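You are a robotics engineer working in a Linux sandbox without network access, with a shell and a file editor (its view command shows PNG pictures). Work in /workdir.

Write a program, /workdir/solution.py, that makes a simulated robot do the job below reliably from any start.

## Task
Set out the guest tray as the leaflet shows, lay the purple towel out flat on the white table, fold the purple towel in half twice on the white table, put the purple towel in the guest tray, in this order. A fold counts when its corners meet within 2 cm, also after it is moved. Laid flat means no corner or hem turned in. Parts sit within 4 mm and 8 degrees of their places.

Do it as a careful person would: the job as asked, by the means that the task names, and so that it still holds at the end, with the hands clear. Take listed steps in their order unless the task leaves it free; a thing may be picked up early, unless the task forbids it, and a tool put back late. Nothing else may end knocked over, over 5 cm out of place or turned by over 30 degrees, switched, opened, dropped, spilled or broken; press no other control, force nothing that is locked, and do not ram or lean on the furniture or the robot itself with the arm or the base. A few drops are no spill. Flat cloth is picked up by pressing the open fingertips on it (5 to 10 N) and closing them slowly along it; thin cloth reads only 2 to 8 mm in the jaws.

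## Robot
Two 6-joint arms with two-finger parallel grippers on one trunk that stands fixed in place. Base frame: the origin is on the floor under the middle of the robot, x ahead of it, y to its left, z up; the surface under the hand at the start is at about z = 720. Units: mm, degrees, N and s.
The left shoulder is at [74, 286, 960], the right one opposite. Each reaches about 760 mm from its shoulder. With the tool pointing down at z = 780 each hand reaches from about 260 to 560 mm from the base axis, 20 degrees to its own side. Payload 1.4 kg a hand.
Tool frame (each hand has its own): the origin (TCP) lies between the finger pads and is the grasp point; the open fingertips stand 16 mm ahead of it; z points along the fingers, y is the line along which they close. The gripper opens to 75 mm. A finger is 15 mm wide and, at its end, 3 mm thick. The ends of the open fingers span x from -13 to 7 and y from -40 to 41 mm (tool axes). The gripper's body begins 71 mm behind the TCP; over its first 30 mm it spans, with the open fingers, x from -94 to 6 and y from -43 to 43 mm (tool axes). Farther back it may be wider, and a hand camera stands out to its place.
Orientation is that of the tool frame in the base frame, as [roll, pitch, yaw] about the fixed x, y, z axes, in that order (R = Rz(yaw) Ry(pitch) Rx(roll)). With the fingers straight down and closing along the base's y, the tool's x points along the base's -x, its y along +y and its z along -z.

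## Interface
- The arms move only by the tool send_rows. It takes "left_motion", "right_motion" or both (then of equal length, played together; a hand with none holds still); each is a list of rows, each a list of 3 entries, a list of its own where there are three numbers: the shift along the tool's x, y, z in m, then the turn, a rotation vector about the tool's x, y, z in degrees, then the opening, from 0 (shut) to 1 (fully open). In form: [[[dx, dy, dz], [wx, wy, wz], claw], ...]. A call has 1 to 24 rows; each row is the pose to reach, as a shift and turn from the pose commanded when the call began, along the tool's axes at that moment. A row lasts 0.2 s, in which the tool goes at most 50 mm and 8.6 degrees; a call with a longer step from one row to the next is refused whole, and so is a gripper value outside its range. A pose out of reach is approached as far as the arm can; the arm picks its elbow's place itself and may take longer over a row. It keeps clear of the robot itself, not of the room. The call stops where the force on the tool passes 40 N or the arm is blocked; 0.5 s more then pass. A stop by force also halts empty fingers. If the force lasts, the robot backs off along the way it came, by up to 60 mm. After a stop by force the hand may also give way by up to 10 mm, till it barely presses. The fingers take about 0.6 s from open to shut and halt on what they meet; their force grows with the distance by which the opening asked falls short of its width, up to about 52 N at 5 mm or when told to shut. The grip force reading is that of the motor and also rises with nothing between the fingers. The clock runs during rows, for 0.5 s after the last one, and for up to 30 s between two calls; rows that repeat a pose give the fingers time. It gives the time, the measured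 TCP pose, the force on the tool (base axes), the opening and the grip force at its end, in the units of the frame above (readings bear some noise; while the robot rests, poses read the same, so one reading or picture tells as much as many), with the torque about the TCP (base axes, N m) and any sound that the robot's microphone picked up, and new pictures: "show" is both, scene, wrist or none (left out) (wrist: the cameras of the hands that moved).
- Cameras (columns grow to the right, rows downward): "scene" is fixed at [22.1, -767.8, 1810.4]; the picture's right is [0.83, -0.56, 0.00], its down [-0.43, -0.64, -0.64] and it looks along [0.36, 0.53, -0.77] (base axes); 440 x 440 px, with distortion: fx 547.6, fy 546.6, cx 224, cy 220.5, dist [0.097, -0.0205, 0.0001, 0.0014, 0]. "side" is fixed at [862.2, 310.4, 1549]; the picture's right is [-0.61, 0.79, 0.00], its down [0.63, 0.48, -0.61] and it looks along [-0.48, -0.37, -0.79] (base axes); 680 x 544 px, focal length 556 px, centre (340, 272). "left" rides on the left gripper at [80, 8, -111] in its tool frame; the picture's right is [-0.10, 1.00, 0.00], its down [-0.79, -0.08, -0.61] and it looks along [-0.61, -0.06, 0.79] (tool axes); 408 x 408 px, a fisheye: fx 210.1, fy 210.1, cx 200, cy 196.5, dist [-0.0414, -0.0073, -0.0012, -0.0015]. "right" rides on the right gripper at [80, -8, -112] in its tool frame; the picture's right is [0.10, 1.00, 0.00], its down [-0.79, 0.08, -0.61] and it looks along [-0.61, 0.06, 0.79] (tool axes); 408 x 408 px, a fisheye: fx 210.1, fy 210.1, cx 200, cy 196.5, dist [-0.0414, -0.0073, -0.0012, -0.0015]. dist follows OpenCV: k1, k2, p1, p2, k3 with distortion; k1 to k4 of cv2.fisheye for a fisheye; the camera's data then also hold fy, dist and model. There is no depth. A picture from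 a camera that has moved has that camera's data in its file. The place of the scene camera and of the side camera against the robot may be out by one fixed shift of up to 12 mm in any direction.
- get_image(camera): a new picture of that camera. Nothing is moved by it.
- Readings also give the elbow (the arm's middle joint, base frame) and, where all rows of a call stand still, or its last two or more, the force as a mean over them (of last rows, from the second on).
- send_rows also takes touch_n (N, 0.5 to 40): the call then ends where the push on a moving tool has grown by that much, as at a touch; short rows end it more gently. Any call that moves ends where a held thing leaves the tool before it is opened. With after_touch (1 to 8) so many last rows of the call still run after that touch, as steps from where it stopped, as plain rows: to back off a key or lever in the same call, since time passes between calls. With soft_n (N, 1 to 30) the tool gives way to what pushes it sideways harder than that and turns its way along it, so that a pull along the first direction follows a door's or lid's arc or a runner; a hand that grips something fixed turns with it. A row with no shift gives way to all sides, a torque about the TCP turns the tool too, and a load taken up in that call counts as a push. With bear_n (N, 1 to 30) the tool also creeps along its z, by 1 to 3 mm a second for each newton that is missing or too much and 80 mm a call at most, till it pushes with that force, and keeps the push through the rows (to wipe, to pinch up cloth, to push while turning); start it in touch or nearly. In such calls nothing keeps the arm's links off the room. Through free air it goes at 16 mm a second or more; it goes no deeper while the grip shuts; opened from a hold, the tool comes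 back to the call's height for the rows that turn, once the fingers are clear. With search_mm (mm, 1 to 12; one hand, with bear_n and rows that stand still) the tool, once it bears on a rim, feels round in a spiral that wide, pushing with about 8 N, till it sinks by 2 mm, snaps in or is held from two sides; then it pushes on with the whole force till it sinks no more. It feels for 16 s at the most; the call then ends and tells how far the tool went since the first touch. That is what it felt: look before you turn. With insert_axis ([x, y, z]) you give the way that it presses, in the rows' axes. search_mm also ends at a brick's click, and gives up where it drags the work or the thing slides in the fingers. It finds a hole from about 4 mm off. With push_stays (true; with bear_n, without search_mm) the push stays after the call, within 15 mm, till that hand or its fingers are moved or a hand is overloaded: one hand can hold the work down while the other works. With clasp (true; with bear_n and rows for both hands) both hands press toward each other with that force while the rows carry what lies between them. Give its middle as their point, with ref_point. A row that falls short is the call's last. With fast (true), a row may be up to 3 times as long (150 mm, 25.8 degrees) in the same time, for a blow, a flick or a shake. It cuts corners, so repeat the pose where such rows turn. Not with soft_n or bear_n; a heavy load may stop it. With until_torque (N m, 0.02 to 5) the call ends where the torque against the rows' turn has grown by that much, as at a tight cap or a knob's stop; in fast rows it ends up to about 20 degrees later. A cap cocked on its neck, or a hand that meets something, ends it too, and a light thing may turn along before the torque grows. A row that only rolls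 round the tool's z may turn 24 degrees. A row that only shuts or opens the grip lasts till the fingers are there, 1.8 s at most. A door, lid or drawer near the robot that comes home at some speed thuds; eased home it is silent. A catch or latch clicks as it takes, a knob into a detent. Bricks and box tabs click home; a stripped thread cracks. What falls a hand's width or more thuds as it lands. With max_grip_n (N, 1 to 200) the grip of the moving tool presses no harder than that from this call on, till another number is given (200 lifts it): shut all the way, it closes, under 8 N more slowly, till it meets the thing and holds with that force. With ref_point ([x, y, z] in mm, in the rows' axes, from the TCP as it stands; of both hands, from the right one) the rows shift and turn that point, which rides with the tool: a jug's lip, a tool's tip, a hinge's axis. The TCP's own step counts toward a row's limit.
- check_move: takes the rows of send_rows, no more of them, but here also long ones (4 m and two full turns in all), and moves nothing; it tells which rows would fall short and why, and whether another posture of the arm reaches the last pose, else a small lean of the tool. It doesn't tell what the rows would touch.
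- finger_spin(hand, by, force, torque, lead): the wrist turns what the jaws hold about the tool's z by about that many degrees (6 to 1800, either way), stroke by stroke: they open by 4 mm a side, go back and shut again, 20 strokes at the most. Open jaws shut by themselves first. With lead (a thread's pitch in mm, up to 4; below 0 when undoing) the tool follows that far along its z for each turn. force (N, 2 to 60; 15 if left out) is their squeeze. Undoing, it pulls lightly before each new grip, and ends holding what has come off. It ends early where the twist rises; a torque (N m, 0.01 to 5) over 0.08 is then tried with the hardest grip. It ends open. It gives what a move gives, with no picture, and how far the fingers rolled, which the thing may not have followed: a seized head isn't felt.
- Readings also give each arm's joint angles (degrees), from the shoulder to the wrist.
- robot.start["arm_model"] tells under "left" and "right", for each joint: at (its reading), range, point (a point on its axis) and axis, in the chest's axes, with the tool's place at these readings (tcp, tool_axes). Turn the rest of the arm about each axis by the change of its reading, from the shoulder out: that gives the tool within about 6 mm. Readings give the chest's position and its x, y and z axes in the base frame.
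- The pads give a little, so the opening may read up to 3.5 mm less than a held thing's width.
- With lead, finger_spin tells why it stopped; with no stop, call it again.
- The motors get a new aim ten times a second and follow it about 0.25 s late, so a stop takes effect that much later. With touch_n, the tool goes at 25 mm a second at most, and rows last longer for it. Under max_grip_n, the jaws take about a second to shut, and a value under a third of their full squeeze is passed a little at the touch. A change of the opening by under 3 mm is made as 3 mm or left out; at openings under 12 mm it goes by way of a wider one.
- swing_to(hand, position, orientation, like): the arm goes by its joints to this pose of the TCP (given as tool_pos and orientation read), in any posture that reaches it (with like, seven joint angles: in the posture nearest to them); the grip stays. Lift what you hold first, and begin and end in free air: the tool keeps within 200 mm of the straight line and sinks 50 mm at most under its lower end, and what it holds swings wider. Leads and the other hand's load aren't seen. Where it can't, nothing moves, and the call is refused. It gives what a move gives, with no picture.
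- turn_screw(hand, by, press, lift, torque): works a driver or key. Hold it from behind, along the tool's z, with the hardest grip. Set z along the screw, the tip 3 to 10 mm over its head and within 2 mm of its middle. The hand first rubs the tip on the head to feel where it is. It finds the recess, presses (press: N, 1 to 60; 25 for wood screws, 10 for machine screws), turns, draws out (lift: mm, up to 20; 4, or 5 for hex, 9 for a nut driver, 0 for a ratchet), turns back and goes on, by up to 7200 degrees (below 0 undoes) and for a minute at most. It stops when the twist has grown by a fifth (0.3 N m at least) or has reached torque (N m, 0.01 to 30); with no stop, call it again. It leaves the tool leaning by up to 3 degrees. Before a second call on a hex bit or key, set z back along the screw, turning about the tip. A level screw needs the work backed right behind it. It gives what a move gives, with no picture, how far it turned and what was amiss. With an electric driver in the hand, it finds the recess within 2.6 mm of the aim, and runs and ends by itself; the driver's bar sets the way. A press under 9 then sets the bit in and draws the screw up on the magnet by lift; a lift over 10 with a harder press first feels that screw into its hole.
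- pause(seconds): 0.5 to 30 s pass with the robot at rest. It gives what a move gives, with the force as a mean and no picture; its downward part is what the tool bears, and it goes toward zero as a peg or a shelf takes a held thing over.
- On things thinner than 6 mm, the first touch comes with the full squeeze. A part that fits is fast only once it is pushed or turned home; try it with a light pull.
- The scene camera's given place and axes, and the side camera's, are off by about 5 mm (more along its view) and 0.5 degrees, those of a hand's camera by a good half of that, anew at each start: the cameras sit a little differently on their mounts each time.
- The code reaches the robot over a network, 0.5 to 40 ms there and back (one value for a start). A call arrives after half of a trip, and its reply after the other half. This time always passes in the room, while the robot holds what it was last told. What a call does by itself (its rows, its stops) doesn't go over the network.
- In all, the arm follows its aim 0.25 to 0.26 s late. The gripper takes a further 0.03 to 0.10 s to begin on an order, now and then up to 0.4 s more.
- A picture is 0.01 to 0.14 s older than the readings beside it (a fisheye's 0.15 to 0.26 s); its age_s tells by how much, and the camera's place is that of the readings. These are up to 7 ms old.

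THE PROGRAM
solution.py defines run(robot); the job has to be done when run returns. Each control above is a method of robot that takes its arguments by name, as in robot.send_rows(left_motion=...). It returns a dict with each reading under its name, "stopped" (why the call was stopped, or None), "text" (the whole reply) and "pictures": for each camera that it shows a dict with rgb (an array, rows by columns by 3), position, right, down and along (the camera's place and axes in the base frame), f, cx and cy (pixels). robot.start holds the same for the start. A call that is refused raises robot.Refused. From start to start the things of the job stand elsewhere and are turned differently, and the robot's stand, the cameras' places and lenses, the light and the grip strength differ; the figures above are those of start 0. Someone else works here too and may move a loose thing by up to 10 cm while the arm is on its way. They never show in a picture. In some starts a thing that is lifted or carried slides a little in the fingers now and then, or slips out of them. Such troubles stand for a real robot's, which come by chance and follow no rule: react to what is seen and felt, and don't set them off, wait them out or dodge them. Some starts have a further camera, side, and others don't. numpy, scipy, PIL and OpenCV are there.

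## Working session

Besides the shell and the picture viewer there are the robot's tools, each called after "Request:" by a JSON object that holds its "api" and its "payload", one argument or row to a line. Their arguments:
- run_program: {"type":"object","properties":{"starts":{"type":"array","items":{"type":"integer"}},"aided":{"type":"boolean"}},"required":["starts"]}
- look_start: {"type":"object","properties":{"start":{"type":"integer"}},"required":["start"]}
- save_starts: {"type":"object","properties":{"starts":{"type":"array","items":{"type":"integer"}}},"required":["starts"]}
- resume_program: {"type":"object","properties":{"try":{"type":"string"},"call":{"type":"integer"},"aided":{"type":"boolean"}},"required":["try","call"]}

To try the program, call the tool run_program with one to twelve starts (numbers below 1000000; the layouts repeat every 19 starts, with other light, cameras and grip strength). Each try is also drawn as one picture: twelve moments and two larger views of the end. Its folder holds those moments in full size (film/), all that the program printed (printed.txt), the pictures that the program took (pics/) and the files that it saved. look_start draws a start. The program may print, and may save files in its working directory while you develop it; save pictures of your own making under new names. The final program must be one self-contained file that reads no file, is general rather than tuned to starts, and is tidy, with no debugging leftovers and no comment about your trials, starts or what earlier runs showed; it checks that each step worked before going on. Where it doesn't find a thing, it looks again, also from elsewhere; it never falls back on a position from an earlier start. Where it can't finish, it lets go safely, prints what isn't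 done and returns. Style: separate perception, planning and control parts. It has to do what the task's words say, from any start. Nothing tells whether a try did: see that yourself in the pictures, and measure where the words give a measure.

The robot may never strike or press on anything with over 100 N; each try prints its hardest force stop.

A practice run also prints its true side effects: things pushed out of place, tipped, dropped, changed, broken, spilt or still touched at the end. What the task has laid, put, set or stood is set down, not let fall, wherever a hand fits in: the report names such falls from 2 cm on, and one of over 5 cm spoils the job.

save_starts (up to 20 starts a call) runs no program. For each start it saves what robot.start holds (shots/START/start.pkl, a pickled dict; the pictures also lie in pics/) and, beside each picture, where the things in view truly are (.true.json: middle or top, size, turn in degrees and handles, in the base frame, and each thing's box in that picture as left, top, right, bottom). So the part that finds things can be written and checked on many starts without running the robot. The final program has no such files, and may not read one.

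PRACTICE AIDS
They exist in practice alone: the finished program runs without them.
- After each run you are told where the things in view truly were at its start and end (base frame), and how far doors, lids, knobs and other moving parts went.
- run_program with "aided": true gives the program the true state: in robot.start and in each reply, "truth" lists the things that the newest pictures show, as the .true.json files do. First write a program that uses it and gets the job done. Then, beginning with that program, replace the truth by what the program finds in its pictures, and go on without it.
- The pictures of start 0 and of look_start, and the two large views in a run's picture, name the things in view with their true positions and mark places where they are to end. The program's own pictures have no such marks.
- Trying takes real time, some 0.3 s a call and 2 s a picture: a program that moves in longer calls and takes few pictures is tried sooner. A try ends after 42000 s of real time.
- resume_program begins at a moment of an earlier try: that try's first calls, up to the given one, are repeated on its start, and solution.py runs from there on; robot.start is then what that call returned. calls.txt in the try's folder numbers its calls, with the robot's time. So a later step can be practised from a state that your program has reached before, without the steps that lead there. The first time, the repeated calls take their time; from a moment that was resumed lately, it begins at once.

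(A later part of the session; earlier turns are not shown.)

```bash
cd /workdir && ls && wc -l src/*.py exp/*.py
```

```text
build.py
dbg.py
dry.py
dsum.sh
ed.py
exp
lastrun.py
lib.py
pics
pics.py
runs
shots
solution.py
src
start0
t1.py
t10.py
t100.py
t101.py
t102.py
t103.py
t104.py
t105.py
t106.py
t107.py
t108.py
t109.py
t11.py
t12.py
t13.py
t14.py
t15.py
t16.py
t17.py
t18.py
t2.py
t20.py
t21.py
t22.py
t23.py
t24.py
t25.py
t26.py
t27.py
t28.py
t29.py
t3.py
t30.py
t31.py
t32.py
t33.py
t34.py
t35.py
t36.py
t37.py
t38.py
t39.py
t4.py
t40.py
t41.py
t42.py
t43.py
t44.py
t45.py
t46.py
t47.py
t48.py
t49.py
t5.py
t50.py
t51.py
t52.py
t53.py
t54.py
t55.py
t6.py
t60.py
t61.py
t62.py
t63.py
t64.py
t65.py
t66.py
t67.py
t68.py
t69.py
t7.py
t70.py
t71.py
t72.py
t73.py
t74.py
t75.py
t76.py
t77.py
t78.py
t8.py
t80.py
t81.py
t82.py
t83.py
t84.py
t85.py
t86.py
t87.py
t88.py
t89.py
t9.py
t90.py
t91.py
t92.py
t93.py
t94.py
t95.py
t96.py
t97.py
t98.py
t99.py
tmp
tools_mont.py
    96 src/a_geometry.py
    38 src/b_shapes.py
    90 src/b_shapes_parts.py
   182 src/c_camera.py
   100 src/d_tray.py
   241 src/e_parts.py
   162 src/f_towel.py
   126 src/g_kinematics.py
    55 src/h_plan.py
   188 src/i0_part_plan.py
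   303 src/i_towel_plan.py
   226 src/j_control.py
   100 src/k_scene.py
   331 src/l_parts.py
   313 src/m_towel.py
    28 src/z_run.py
    31 exp/base0.py
    86 exp/base1.py
    72 exp/cloth.py
    58 exp/cloth2.py
   122 exp/dev.py
    19 exp/e1.py
    60 exp/e10.py
    19 exp/e11.py
    15 exp/e12.py
    33 exp/e13.py
    21 exp/e14.py
    22 exp/e15.py
    29 exp/e16.py
    41 exp/e17.py
    30 exp/e18.py
    36 exp/e19.py
    20 exp/e2.py
    48 exp/e20.py
    22 exp/e21.py
    28 exp/e22.py
    46 exp/e23.py
    19 exp/e24.py
    13 exp/e25.py
    37 exp/e26.py
    60 exp/e27.py
    25 exp/e28.py
    25 exp/e29.py
    52 exp/e3.py
    25 exp/e30.py
    25 exp/e31.py
    17 exp/e32.py
    32 exp/e33.py
    63 exp/e34.py
    28 exp/e35.py
    72 exp/e36.py
    69 exp/e37.py
    49 exp/e38.py
    17 exp/e4.py
    36 exp/e5.py
    23 exp/e6.py
    43 exp/e7.py
    79 exp/e8.py
    63 exp/e9.py
   102 exp/trk.py
     0 exp/whole.py
  4411 total
```

```bash
cd /workdir && cat src/m_towel.py
```

```text
# =============================================================================
# The job: the towel
# =============================================================================

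PULL_PRESS = 5.0
TOUCH_PRESS = 2.0


class TowelWork:
    """The left hand looks at the towel and draws it over the table; both hands fold and carry it.

    `towel` is its outline as it was last seen.
    """

    def __init__(self, body, scene):
        self.body, self.scene = body, scene
        self.left, self.right = body.left, body.right
        self.towel = None

    def place(self):
        return Workplace(self.scene.board)

    # The steps

    def lay_flat(self):
        trace("variant", self.place.board_side)  #dev
        self.park_right()
        for _ in range(8):
            self.survey(1)
            pulls = flattening_pulls(self.towel, self.place)
            if not pulls:
                return
            self.draw(next((pull for pull in pulls if pull.room(self.left.model) > 3), pulls[-1]), 1)
        raise Trouble("the towel doesn't lie flat")

    def fold_twice(self):
        self.stage("FLAT")  #dev
        self.fold(FirstFold, TOWEL_LENGTH / 2, TOWEL_WIDTH)
        self.stage("FOLD1")  #dev
        self.turn(next_turn, 2)
        self.stage("TURNED")  #dev
        self.fold(SecondFold, TOWEL_WIDTH / 2, TOWEL_LENGTH / 2)

    def put_in_tray(self):
        self.stage("FOLD2")  #dev
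        self.turn(next_stack_turn, 4)
        self.stage("STACKED")  #dev
        carry = self.take_edge(lambda: Carry(self.towel, self.place, self.bay, self.left, self.right))
        self.note("held")  #dev
        self.go(carry.way_over(), stride=22, swing=6, dwell=2)
        self.note("over")  #dev
        self.go(carry.way_down(), stride=14, swing=5, dwell=1)
        self.note("down")  #dev
        self.press(carry.at_rest(), PULL_PRESS)
        self.spread(carry.at_rest(carry.follow), carry.opening)
        self.rise(carry.arms, 110)
        self.scene.bay_taken = True
        self.part_hands()
        self.stage("END")  #dev
        self.check_bay()

    def let_go(self):
        """Lowers what the fingers still have, opens them, and takes the hands up."""
        arms = [self.left, self.right]
        holding = [arm for arm in arms if arm.aim.opening == 0 and arm.width > 1.5]
        if holding:
            self.body.shift(holding, UP * (TRAY_TOP - min(arm.tip[2] for arm in holding)), touch_n=8.0)
            self.body.jaws(holding, 50)
        for arm in arms:
            arm.move(Pose(np.maximum(arm.pose.p, (300, -np.inf, 880)), arm.pose.R), stride=20, press=0)

    # Looking

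    @property
    def bay(self):
        return self.scene.tray @ Pose(at_height(BAY, TRAY_FLOOR))

    def survey(self, layers):
        """The left hand looks at the towel from above; once more from higher up if need be."""
        arm, views = self.left, []
        for z, sideways in ((930, 0), (990, 50), (990, -50)):
            for x in sorted(self.place.viewpoints[layers], key=lambda x: abs(x - arm.pose.p[0])):
                y = self.place.middle + (30 if layers < 2 else 0) + sideways
                self.go({arm: [in_reach(arm.model, (x, y, z), 0.0)]}, opening=0, dwell=2)
                views.append(self.scene.look(arm))
            self.towel = find_towel(ClothSight(*views), TABLE + layers * LAYER, *self.place.bounds)
            if self.towel is not None:
                trace("survey", self.towel.corners.astype(int).tolist(), self.towel.lengths, self.towel.widths, truth=True)  #dev
                return
        raise Trouble("the towel isn't found")

    def find_corners(self, edge, ends):
        """Each hand looks closely at the corner that it is to pinch; tells whether any was seen."""
        seen = False
        for end in ends:
            corner = ClothSight(end.arm.picture()).corner(end.corner, -edge.inward(end), edge.side(end), edge.top, 22.0, edge.hems)
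            trace("corner", end.corner, corner, truth=True)  #dev
            if corner is not None:
                end.corner, seen = corner, True
        return seen

    def find_goals(self, fold, reach):
        """Each hand looks at the corner that its own is to meet; gives what they saw."""
        sights = {}
        for end in fold.ends:
            sights[end] = ClothSight(end.arm.picture())
            corner = sights[end].corner(end.goal, fold.way, fold.side(end), fold.top, reach, fold.hems)
            trace("goal", end.goal, corner, truth=end is fold.ends[-1])  #dev
            if corner is not None:
                end.goal = corner
        fold.square_to_goals()
        return sights

    def check_bay(self):
        arm, bay = self.right, self.bay
        self.go({arm: [in_reach(arm.model, bay.outward((30, -20, 190)), 20.0)]}, opening=0, dwell=2)
        towel = find_towel(ClothSight(self.scene.look(arm)), TRAY_FLOOR + 4 * LAYER, bay.p[:2] - 190, bay.p[:2] + 190)
        towel and trace("bay", towel.corners - bay.p[:2], towel.lengths, towel.widths)  #dev
        if towel is None or (np.abs(towel.corners - bay.p[:2]) > BAY_HALF + 15).any():
            raise Trouble("the towel isn't seen to lie in its bay")

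    # Moving

    def go(self, goals, **options):
        ended = self.body.move(goals, **options)
        if ended and not ("out of reach" in ended and all(norm(arm.pose.p - own[-1].p) < 12 for arm, own in goals.items())):
            raise Trouble(f"a move ended early ({ended})")

    def rise(self, arms, height, **options):
        self.go({arm: [arm.stand.shifted(UP * height)] for arm in arms}, **options)

    def park_right(self):
        arm = self.right
        back = arm.pose.p + at_height(unit((arm.model.base - arm.pose.p)[:2]) * 30, 0)
        up = in_reach(arm.model, at_height(back, max(back[2], 890)), swing_of(arm.model, arm.pose))
        self.go({arm: [up] + way_between(arm.model, up, in_reach(arm.model, (330, self.place.board_side - 190, 920), 50.0))})

    def part_hands(self):
        left, right = self.left, self.right
        self.go({left: [in_reach(left.model, left.pose.p + vec(0, 140, 30), -90.0, 25.0)],
                 right: [in_reach(right.model, right.pose.p + vec(0, -50, 30), 90.0, 15.0)]})
        self.go({left: [in_reach(left.model, (330, self.place.board_side + 240, 930), 0.0)]})

    def press(self, poses, force):
        """Sets the fingertips down lightly at these poses, and then presses with about this force."""
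        self.go({arm: [pose] for arm, pose in poses.items()}, rows=3, dwell=1, press=TOUCH_PRESS)
        trace("touched", *[(arm.tip, arm.force) for arm in poses])  #dev
        for _ in range(3):
            self.go({arm: [at_level(pose, arm.pose.p[2] - 1)] for arm, pose in poses.items()}, rows=2, press=force)
            trace("pressed", *[(arm.tip, arm.force) for arm in poses])  #dev
            if all(abs(arm.force[2] - force) < 2.5 or abs(arm.pose.p[2] - 1 - arm.stand.p[2]) < 1 for arm in poses):
                return

    # Drawing the towel over the table

    def draw(self, pull, layers):
        arm = self.left
        touch = pull.poses(arm.model, TABLE + 2 * layers)[0]
        self.go({arm: [touch.shifted(UP * 70), touch.shifted(UP * 14)]}, opening=FULL_OPENING)
        self.press({arm: touch}, PULL_PRESS)
        z = TABLE + 2 * layers + arm.stand.p[2] - touch.p[2]
        ended = arm.move(*pull.poses(arm.model, z)[1:], stride=20, swing=4, dwell=1)
        trace("drawn", *[(s[0], round(s[1])) for s in (pull.stations[0], pull.stations[-1])], arm.tip, arm.force, "z", round(z))  #dev
        self.rise([arm], 12 if ended else 6, rows=2, press=0)
        self.rise([arm], 50)

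    def turn(self, next_pull, layers):
        for _ in range(7):
            pull = next_pull(self.towel, self.place)
            if pull is None:
                return
            self.draw(pull, layers)
            self.survey(layers)
        raise Trouble("the towel doesn't come round")

    # Pinching

    def take_edge(self, plan):
        """Pinches the edge that plan() gives, wherever the towel is by then, and gives that edge."""
        edge = self.come_to(plan())
        if edge.layers < 4 and not self.find_corners(edge, edge.ends):
            self.rise(edge.arms, 60)
            self.park_right()
            self.survey(edge.layers)
            edge = self.come_to(plan())
            self.find_corners(edge, edge.ends)
        if edge.layers == 1:
            self.feel_table(edge)
        ends = edge.ends
        for _ in range(6):
            self.stand_on(edge, ends, edge.force)
            self.pinch({end.arm: edge.inward(end) * edge.follow for end in ends}, edge.force)
            for end in ends:
                end.pinched = end.arm.pose
            ends = [end for end in ends if end.arm.width < end.least]
            if not ends and edge.layers == 4 and self.leaves_a_layer(edge):
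                ends = [edge.hem_end]
            if not ends:
                return edge
            self.rise([end.arm for end in ends], -3, rows=2, press=PULL_PRESS)
            self.spread({end.arm: edge.pinch_pose(end) for end in ends}, edge.opening)
            if edge.layers < 4:
                self.find_corners(edge, ends)
            for end in ends:
                end.tilt = min(end.tilt + 3, 19.0)
        raise Trouble("the towel's edge isn't in the fingers")

    def come_to(self, edge):
        for end in reversed(edge.ends):
            self.go({end.arm: [edge.pinch_pose(end).shifted(UP * 80)]}, opening=edge.opening)
        self.go({end.arm: [edge.pinch_pose(end).shifted(UP * 30)] for end in edge.ends}, dwell=2)
        return edge

    def stand_on(self, edge, ends, force):
        poses = {end.arm: edge.pinch_pose(end) for end in ends}
        self.go({arm: [pose.shifted(UP * 12)] for arm, pose in poses.items()}, rows=2)
        self.body.settle({arm: pose.shifted(UP * 12) for arm, pose in poses.items()}, tolerance=2.0, tries=1)
        self.press(poses, force)

    def feel_table(self, edge):
        """The cameras see the corners aslant, so they place them well only once the hands have felt how high they are."""
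        self.stand_on(edge, edge.ends, edge.force)
        for arm in edge.arms:
            trace("touch", arm.side, round(arm.tip[2], 1), arm.force)  #dev
            if arm.force[2] > 4:
                arm.learn_touch(TABLE + LAYER)
        self.rise(edge.arms, 7, rows=2, press=0)
        self.go({end.arm: [edge.pinch_pose(end).shifted(UP * 30)] for end in edge.ends}, dwell=2)
        self.find_corners(edge, edge.ends)

    def leaves_a_layer(self, carry):
        """Lifts the hems to see if one of them stays on the table; if so, the others are laid back on it."""
        end = carry.hem_end
        self.go({end.arm: [carry.peeled()]}, stride=15, dwell=2)
        share = np.nanmean(np.r_[ClothSight(self.left.picture()).purple(carry.under_hems(), TABLE + LAYER), 0.0])
        trace("peeled", round(share * 100), end.arm.width, truth=True)  #dev
        if share < 0.35 and end.arm.width >= end.least:
            return False
        self.go({end.arm: [end.pinched]}, stride=15, dwell=1)
        return True

    def pinch(self, shifts, force):
        """Shuts the pressed fingertips slowly, while the hands move by {arm: shift}."""
        arms, goals = list(shifts), {arm: [arm.stand.shifted(at_height(shift, 0))] for arm, shift in shifts.items()}
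        for _ in range(3):
            rows = max(2, round(max(arm.aim.opening for arm in arms) / 8))
            if not self.body.move(goals, rows=rows, dwell=1, opening=0, press=force):
                break
            for arm in arms:
                arm.aim.opening = arm.width
        trace("pinched", *[(arm.tip, arm.force, arm.width) for arm in arms])  #dev
        self.body.shift(arms, UP * 4, rows=2, opening=0, press=0)

    def spread(self, poses, opening):
        """Undoes a pinch: the fingers open while they press, back to where they stood, and rise."""
        self.go({arm: [at_level(pose, arm.stand.p[2])] for arm, pose in poses.items()}, rows=7, dwell=1, opening=opening)
        trace("spread", *[(arm.tip, arm.force) for arm in poses])  #dev
        self.rise(list(poses), 7, rows=2, press=0)
        self.go({arm: [pose.shifted(UP * 32)] for arm, pose in poses.items()}, dwell=2)

    # Folding

    def fold(self, kind, length, width):
        """Makes a fold of this kind, after which the towel has to be about so long and wide."""
        fold = self.take_edge(lambda: kind(self.towel, self.left, self.right))
        self.go(fold.raised(self.towel.middle), stride=24, swing=6, dwell=2)
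        self.find_goals(fold, 45.0)
        self.go({end.arm: fold.arc(end) for end in fold.ends}, stride=22, swing=6, dwell=2)
        sights = self.find_goals(fold, 26.0)
        if kind is FirstFold:
            self.line_up_stripes(fold, sights)
        lows = {end.arm: fold.pose(end, end.short, 15.5) for end in fold.ends}
        self.go({arm: [pose] for arm, pose in lows.items()}, rows=3, dwell=2)
        self.body.settle(lows, tolerance=2.0, tries=1)
        trace("low", *[(arm.pose.p - pose.p) for arm, pose in lows.items()])  #dev
        self.unroll(fold)
        self.park_right()
        self.survey(2 * fold.layers)
        if np.abs(np.r_[self.towel.lengths - length, self.towel.widths - width]).max() > 45:
            raise Trouble("the towel isn't folded in half")

    def line_up_stripes(self, fold, sights):
        """Draws the hovering hem on till the stripes of its layer are nearly over those of the lower one."""
        for tries_left in (2, 1, 0):
            missing = {end: fold.shortfall(end, self.stripe_distance(fold, end, sights[end])) for end in fold.ends}
            trace("short", *[(round(missing[end], 1), round(fold.to_go(end))) for end in fold.ends])  #dev
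            short = {end: fold.to_go(end) - np.clip(missing[end], -8, 20) for end in fold.ends}
            if max(missing.values()) < 8 or not tries_left:
                break
            self.go({end.arm: [fold.pose(end, short[end] + max(3.0, -missing[end]), fold.hover)] for end in fold.ends}, rows=2, dwell=1)
            sights = self.find_goals(fold, 14.0)
        for end in fold.ends:
            end.short += short[end]

    def stripe_distance(self, fold, end, sight):
        """From the goal to the upper layer's second stripe behind its hem; the fold's loop tells which one that is."""
        inside = end.goal - fold.side(end) * 45
        loop = sight.edge(inside - fold.way * fold.length / 2, -fold.way, 60.0, fold.top + 3, 30.0)
        expected = 2 * STRIPE_PITCH + (1.6 * (4 - loop.beyond(inside) - fold.length / 2) if loop else 15)
        stripe = sight.stripe(inside - fold.way * expected, fold.way, 60.0, fold.top + 6, 24.0)
        return stripe and stripe.beyond(inside)

    def unroll(self, fold):
        """Opens the fingers with the trailing one at rest, then lets that one sweep the tuck open."""
        self.go({arm: [arm.pose.shifted(at_height(fold.way * 22, 4))] for arm in fold.arms}, rows=4, dwell=1, opening=44)
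        self.go({arm: [arm.pose.shifted(at_height(fold.way * 15, up)) for up in (22, 110)] for arm in fold.arms}, stride=20)
    def note(self, tag):  #dev
        L, R = self.left, self.right; L.picture(); trace(tag, R.tip, R.width, L.tip, L.width, L.force, R.force, truth=True)  #dev
    def stage(self, tag):  #dev
        REC[0].towel(tag); tag in ('FLAT', 'FOLD1', 'TURNED', 'FOLD2', 'STACKED') and REC[0].state(self.body, self.scene)  #dev
```

```bash
cd /workdir && cat src/i_towel_plan.py
```

```text
# =============================================================================
# Planning: the towel
# =============================================================================


def turned(way, degrees):
    return turn([0, 0, degrees])[:2, :2] @ way


class Workplace:
    """Where the towel is worked on: left of the board, clear of the robot, in reach of both hands."""

    def __init__(self, board):
        self.board_side = board.p[1] + BOARD_HALF[1]
        self.right = float(np.clip(20.0, self.board_side + 45, self.board_side + 100))
        self.middle = self.right + TOWEL_WIDTH / 2
        self.near = max(240.0, board.p[0] - BOARD_HALF[0] - 10)
        self.far = 682.0
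        self.turned = vec(428.0, self.middle - 20)
        self.right_hand_far = self.board_side < 25
        self.stacked = vec(self.near + (115 if self.right_hand_far else 130), max(self.board_side + 118, 75.0))
        self.stacked_heading = -15.0 if self.right_hand_far else 15.0
        self.viewpoints = {1: (340, 520), 2: (350, 480), 4: (405,)}
        self.bounds = vec(130.0, self.board_side - 120), vec(800.0, self.board_side + 520)


class Pull:
    """Fingertips pressed on the cloth draw it along. They begin at `start`, and each leg adds stations."""

    def __init__(self, start, yaw):
        self.stations = [(start, yaw)]

    def by(self, shift, swing=0.0):
        start, yaw = self.stations[-1]
        count = math.ceil(max(norm(shift) / 45, abs(swing) / 12))
        self.stations += [(start + shift * k / count, yaw + swing * k / count) for k in range(1, count + 1)]
        return self

    def around(self, lever, swing):
        """Swings about the point that lies `lever` from the fingers."""
        start, yaw = self.stations[-1]
        for angle in np.linspace(0, swing, math.ceil(abs(swing) / 12) + 1)[1:]:
            self.stations.append((start + lever - turned(lever, angle), yaw + angle))
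        return self

    def poses(self, model, z):
        poses = []
        for place, yaw in self.stations:
            clear_of_body = min(0.0, (place[0] - 295) * 0.3) * max(0.0, math.cos(math.radians(yaw)))
            poses.append(tips_level_at(model, at_height(place, z), yaw, clear_of_body))
        return poses

    def room(self, model):
        return min(model.room(pose) for pose in self.poses(model, TABLE))


def flattening_pulls(towel, place):
    """Pulls that take the towel further toward lying flat in its place, the best first; none once it does."""
    far, near = (towel.far_right + towel.far_left) / 2, (towel.near_right + towel.near_left) / 2
    far_way = -left_of(unit(towel.far_left - towel.far_right))
    near_way = -left_of(unit(towel.near_left - towel.near_right))
    slack = TOWEL_LENGTH - towel.lengths
    misplaced = (min(towel.near_right[0], towel.near_left[0]) < 218 or towel.near_right[0] > place.near + 75
                 or abs(heading(near_way)) > 14 or not -30 < near[1] - place.middle < 45)
    if slack.max() < 14 and not misplaced:
        return []
    ends = [(far - far_way * 22, far_way, vec(place.far - 22, place.middle + 10)),
            (near + near_way * 22, near_way, vec(place.near + 10, place.middle))]
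    to_place = [Pull(start, heading(way)).by(end - start, -heading(way)) for start, way, end in ends[0 if place.far - far[0] > 30 else 1:]]
    if slack.min() > 40 or misplaced:
        return to_place
    side = towel.left * (1 if slack[1] > slack[0] else -1)
    pulls = []
    for aside in (80, 40):
        for corners, way, limit in (((towel.near_right, towel.near_left), -towel.ahead, place.near + 10),
                                    ((towel.far_right, towel.far_left), towel.ahead, place.far - 22)):
            along = unit(corners[1] - corners[0]) * np.sign(side @ towel.left)
            start = (corners[0] + corners[1]) / 2 + along * aside - way * 22
            length = min(slack.max() + 25, (limit - start[0]) / way[0])
            pulls += [(length * share + aside / 4, Pull(start, heading(towel.ahead)).by(way * length * share))
                      for share in (1.0, 0.7) if length * share > 15]
    return [pull for _, pull in sorted(pulls, key=lambda pull: -pull[0])] + to_place


def tow(towel, swing, target):
    """The pull that turns the towel by `swing` and takes its middle nearest to the target.

    Drawn by one edge, the cloth follows like a trailer: it stays flat, and turns about a point beyond its middle.
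    """
    choices = []
    for way, half in zip((towel.ahead, towel.left, -towel.ahead, -towel.left), np.tile(towel.half, 2)):
        hitch = half - 30
        if hitch < 55 and abs(swing) > 20:
            continue
        pivot = 0.32 * norm(towel.half) ** 2 / hitch
        rest = target - towel.middle - pivot * (turned(way, swing) - way)
        drawn = way * np.clip(rest @ way, 0, 140)
        yaw = wrap(heading(way) + swing / 2 + 20, 180) - 20 - swing / 2
        choices.append((norm(rest - drawn), Pull(towel.middle + way * hitch, yaw).by(drawn).around(-way * (hitch + pivot), swing)))
    return min(choices, key=lambda choice: choice[0])[1]


def next_turn(towel, place):
    """The pull that takes the doubled towel further toward lying with its hems on the right; None once it does."""
    across_stripes = towel.ahead if towel.hems[0] else towel.left
    swing = -45 - wrap(heading(across_stripes) + 45, 180)
    if abs(swing) > 65:
        return tow(towel, swing / 2, towel.middle + vec(38 if swing < 0 else -5, 90))
    off = towel.middle - place.turned
    if abs(swing) < 14 and min(towel.near_left[0], towel.near_right[0]) > 262 and off[0] < 50 and abs(off[1]) < 38:
        return None
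    return tow(towel, swing, place.turned)


def next_stack_turn(towel, place):
    """The pull that takes the folded towel further toward lying with its hems farthest; None once it does."""
    across_stripes = towel.ahead if towel.hems[0] else towel.left
    swing = 45 - wrap(heading(across_stripes) - place.stacked_heading + 45, 180)
    if abs(swing) > 50:
        return tow(towel, swing / 2, place.stacked + vec(25, 25))
    off = towel.middle - place.stacked
    if abs(swing) < 9 and -14 < off[0] < 25 and -16 < off[1] < 22:
        return None
    return tow(towel, swing, place.stacked)


@dataclass(eq=False)
class End:
    """A corner of the towel beside which a hand pinches, and how the hand stands there."""

    arm: object
    corner: np.ndarray
    flank: int              # 1 for a corner on the left, -1 on the right
    yaw: float
    lean: float
    inset: float            # from the corner along the edge to the fingers
    least: float            # the opening at which the fingers hold every layer
    tilt: float = 0.0       # lowers the finger that stands on the table
    inward: int = 1         # 1 at the near edge, -1 at the far one
    drift: float = 0.0      # how far to the left of its goal the corner is aimed
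    short: float = 0.0      # how far before its goal the hand stops
    goal: np.ndarray = None
    pinched: Pose = None


class Edge:
    """The towel is pinched beside two corners: one finger stands on the table and one on the cloth, `bite`
    from the edge, and they shut on the tuck that rises between them."""

    def __init__(self, towel, layers, ends, bite, opening):
        self.layers, self.ends, self.bite, self.opening = layers, ends, bite, opening
        self.arms, self.hems, self.way = [end.arm for end in ends], towel.hems, towel.ahead
        self.top = TABLE + layers * LAYER
        self.follow, self.force = opening / 4, 8.0

    def side(self, end):
        return left_of(self.way) * end.flank

    def inward(self, end):
        return self.way * end.inward

    def yaw(self, end):
        return heading(self.way) + end.yaw

    def pinch_pose(self, end):
        middle = end.corner + self.inward(end) * (self.bite - self.opening / 2) - self.side(end) * end.inset
        level = TABLE + 1 + 0.42 * self.opening * math.sin(math.radians(end.tilt))
        return tips_level_at(end.arm.model, at_height(middle, level), self.yaw(end), end.lean, self.inward(end) * end.tilt)


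class Fold(Edge):
    """The near edge is lifted and laid over onto the far edge. Its tucks unroll the way that it is carried."""

    length = hover = line = None

    @property
    def free(self):
        return self.length / 2 - self.bite

    def raised(self, middle):
        """Poses that lift the edge and draw the rest of the cloth till its middle is near the fold's line."""
        middle = middle + self.way * (self.line - middle[0]) / self.way[0]
        span = norm(self.ends[0].arm.tip[:2] - self.ends[1].arm.tip[:2]) + sum(end.inset for end in self.ends)
        poses = {}
        for end in self.ends:
            place = middle - self.way * 38 + self.side(end) * (span / 2 - end.inset)
            end.goal = place + self.way * (self.length / 2 + 38) + self.side(end) * end.inset
            high = tips_at(end.arm.model, at_height(place, TABLE + 1.42 * self.free - 19), self.yaw(end), end.lean)
            poses[end.arm] = [end.arm.pose.shifted(UP * 30), high]
        return poses

    def square_to_goals(self):
        self.way = left_of(unit(self.ends[0].goal - self.ends[1].goal))

    def to_go(self, end):
        return (end.goal - end.arm.tip[:2]) @ self.way

    def pose(self, end, short, height):
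        place = end.goal - self.way * short - self.side(end) * end.inset + left_of(self.way) * end.drift
        return tips_at(end.arm.model, at_height(place, self.top + height), self.yaw(end), end.lean)

    def arc(self, end, slack=0.0):
        """Keeps the lifted cloth just slack enough that the fold doesn't roll beyond the middle."""
        heights = np.linspace(self.free, self.hover, 4)
        return [self.pose(end, height + self.bite + spare + slack, height) for height, spare in zip(heights, (22, 4, -8, -17))]


class FirstFold(Fold):
    """Hem onto hem. The upper layer becomes the inside of the second fold and has the shorter way round it,
    so its right corner is laid a little inside the lower one."""

    length, hover, line = TOWEL_LENGTH, 58.0, 292.0

    def __init__(self, towel, left, right):
        super().__init__(towel, 1, [End(right, towel.near_right, -1, 90.0, 12.0, 30.0, 1.5, drift=9.0, short=-14.5),
                                    End(left, towel.near_left, 1, 90.0, 0.0, 20.0, 1.5, drift=-1.0, short=-12.0)], 30.0, 48.0)

    def shortfall(self, end, stripe):
        """By how much the hovering hem would miss its goal: by the hand's place, and by the stripe behind it."""
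        by_hand = self.to_go(end) - (43.0 if end.flank > 0 else 55.0)
        if stripe is None:
            return by_hand
        trust, bulge = (0.85, 7.0) if end.flank > 0 else (0.4, 3.0)
        return by_hand + trust * (stripe - 2 * STRIPE_PITCH - bulge - by_hand)


class SecondFold(Fold):
    """Across the doubled towel, whose hems lie on the right. The hands lean apart to fit beside each other."""

    length, hover, line = TOWEL_WIDTH, 48.0, 312.0

    def __init__(self, towel, left, right):
        super().__init__(towel, 2, [End(right, towel.near_right, -1, 90.0, 25.0, 26.0, 5.0, tilt=8.0, drift=-2.0, short=39.0),
                                    End(left, towel.near_left, 1, 90.0, -20.0, 26.0, 5.0, tilt=8.0, drift=-1.0, short=38.0)], 44.0, 62.0)

    def arc(self, end, slack=0.0):
        return super().arc(end, slack + (3.0 if end.flank > 0 else 8.0))


class Carry(Edge):
    """The folded towel is pinched at both its ends beside its open side, and carried between the hands like a
    stretcher. Only its closed side hangs down, so the layers can't shift at the corners.

    It is lifted toward that side and set down away from it, so that what hangs always trails. The hands lean
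    apart to keep one's wrist clear of the other's forearm; the right one stands up again beside the bottles.
    """

    INSET, TILT = 42.0, 7.0
    HANGING = TOWEL_WIDTH / 2 - INSET
    FIRST_TOUCH, REST = -68.0, 72.0 - INSET

    def __init__(self, towel, place, bay, left, right):
        leans = ((12, 27, 8), (25, 35, 35)) if place.right_hand_far else ((28, 32, 8), (20, 25, 22))
        self.leans = dict(zip((right, left), leans))
        ends = [End(arm, towel.far_left, 1, yaw, self.leans[arm][0], self.INSET, 6.0, tilt=13.0, inward=-1) if far else
                End(arm, towel.near_left, 1, yaw, self.leans[arm][0], self.INSET, 6.0, tilt=9.0)
                for arm, yaw, far in ((right, 90.0, place.right_hand_far), (left, -90.0, not place.right_hand_far))]
        super().__init__(towel, 4, ends, 48.0, 62.0)
        self.follow = (self.opening - 12) * 0.45
        self.bay, self.span = bay, None
        self.hem_end = min(ends, key=lambda end: end.inward)

    def peeled(self):
        """The hand at the hems, so far up that a layer which it has missed is seen lying on the table."""
        end = self.hem_end
        return end.pinched.shifted(at_height(self.inward(end) * 12 - self.side(end) * 20, 55))

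    def under_hems(self):
        end = self.hem_end
        return np.array([end.corner + self.inward(end) * u - self.side(end) * v for u in range(15, 50, 5) for v in range(8, 24, 5)])

    def held(self, end, point, yaw, lean, reach=tips_at):
        return reach(end.arm.model, point, yaw + end.yaw, lean, direction(yaw) * end.inward * self.TILT)

    def in_bay(self, end, along, height, spread=0.0):
        """The hand over the bay, from where the towel first touches (1) to where it rests (0)."""
        point = self.bay.outward((-end.inward * (self.span / 2 + spread), self.REST + along * (self.FIRST_TOUCH - self.REST), height))
        _, carrying, resting = self.leans[end.arm]
        return self.held(end, point, self.bay.yaw, resting + along * (carrying - resting), tips_at if along > 0.5 else tips_level_at)

    def way_over(self):
        tips = {end: end.pinched.outward(UP * FINGERTIP) for end in self.ends}
        self.span = -sum(tip[:2] @ self.inward(end) for end, tip in tips.items())
        ways = {}
        for end in self.ends:
            lifts = [at_height(-self.side(end) * aside, up) * self.HANGING for aside, up in ((0.22, 0.55), (0.5, 0.85), (0.75, 1.2), (0.75, 1.65))]
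            leans = np.linspace(lean_of(end.pinched), self.leans[end.arm][1], len(lifts))
            ways[end.arm] = [self.held(end, tips[end] + lift, heading(self.way), lean) for lift, lean in zip(lifts, leans)]
            ways[end.arm].append(self.in_bay(end, 1.0, 1.5 * self.HANGING))
        return ways

    def way_down(self):
        return {end.arm: [self.in_bay(end, along, up * self.HANGING) for along, up in ((1.0, 1.05), (0.62, 0.72), (0.25, 0.4), (0.0, 0.2))]
                for end in self.ends}

    def at_rest(self, spread=0.0):
        return {end.arm: self.in_bay(end, 0.0, 7.0, spread) for end in self.ends}


def at_level(pose, z):
    return Pose(at_height(pose.p, z), pose.R)
```

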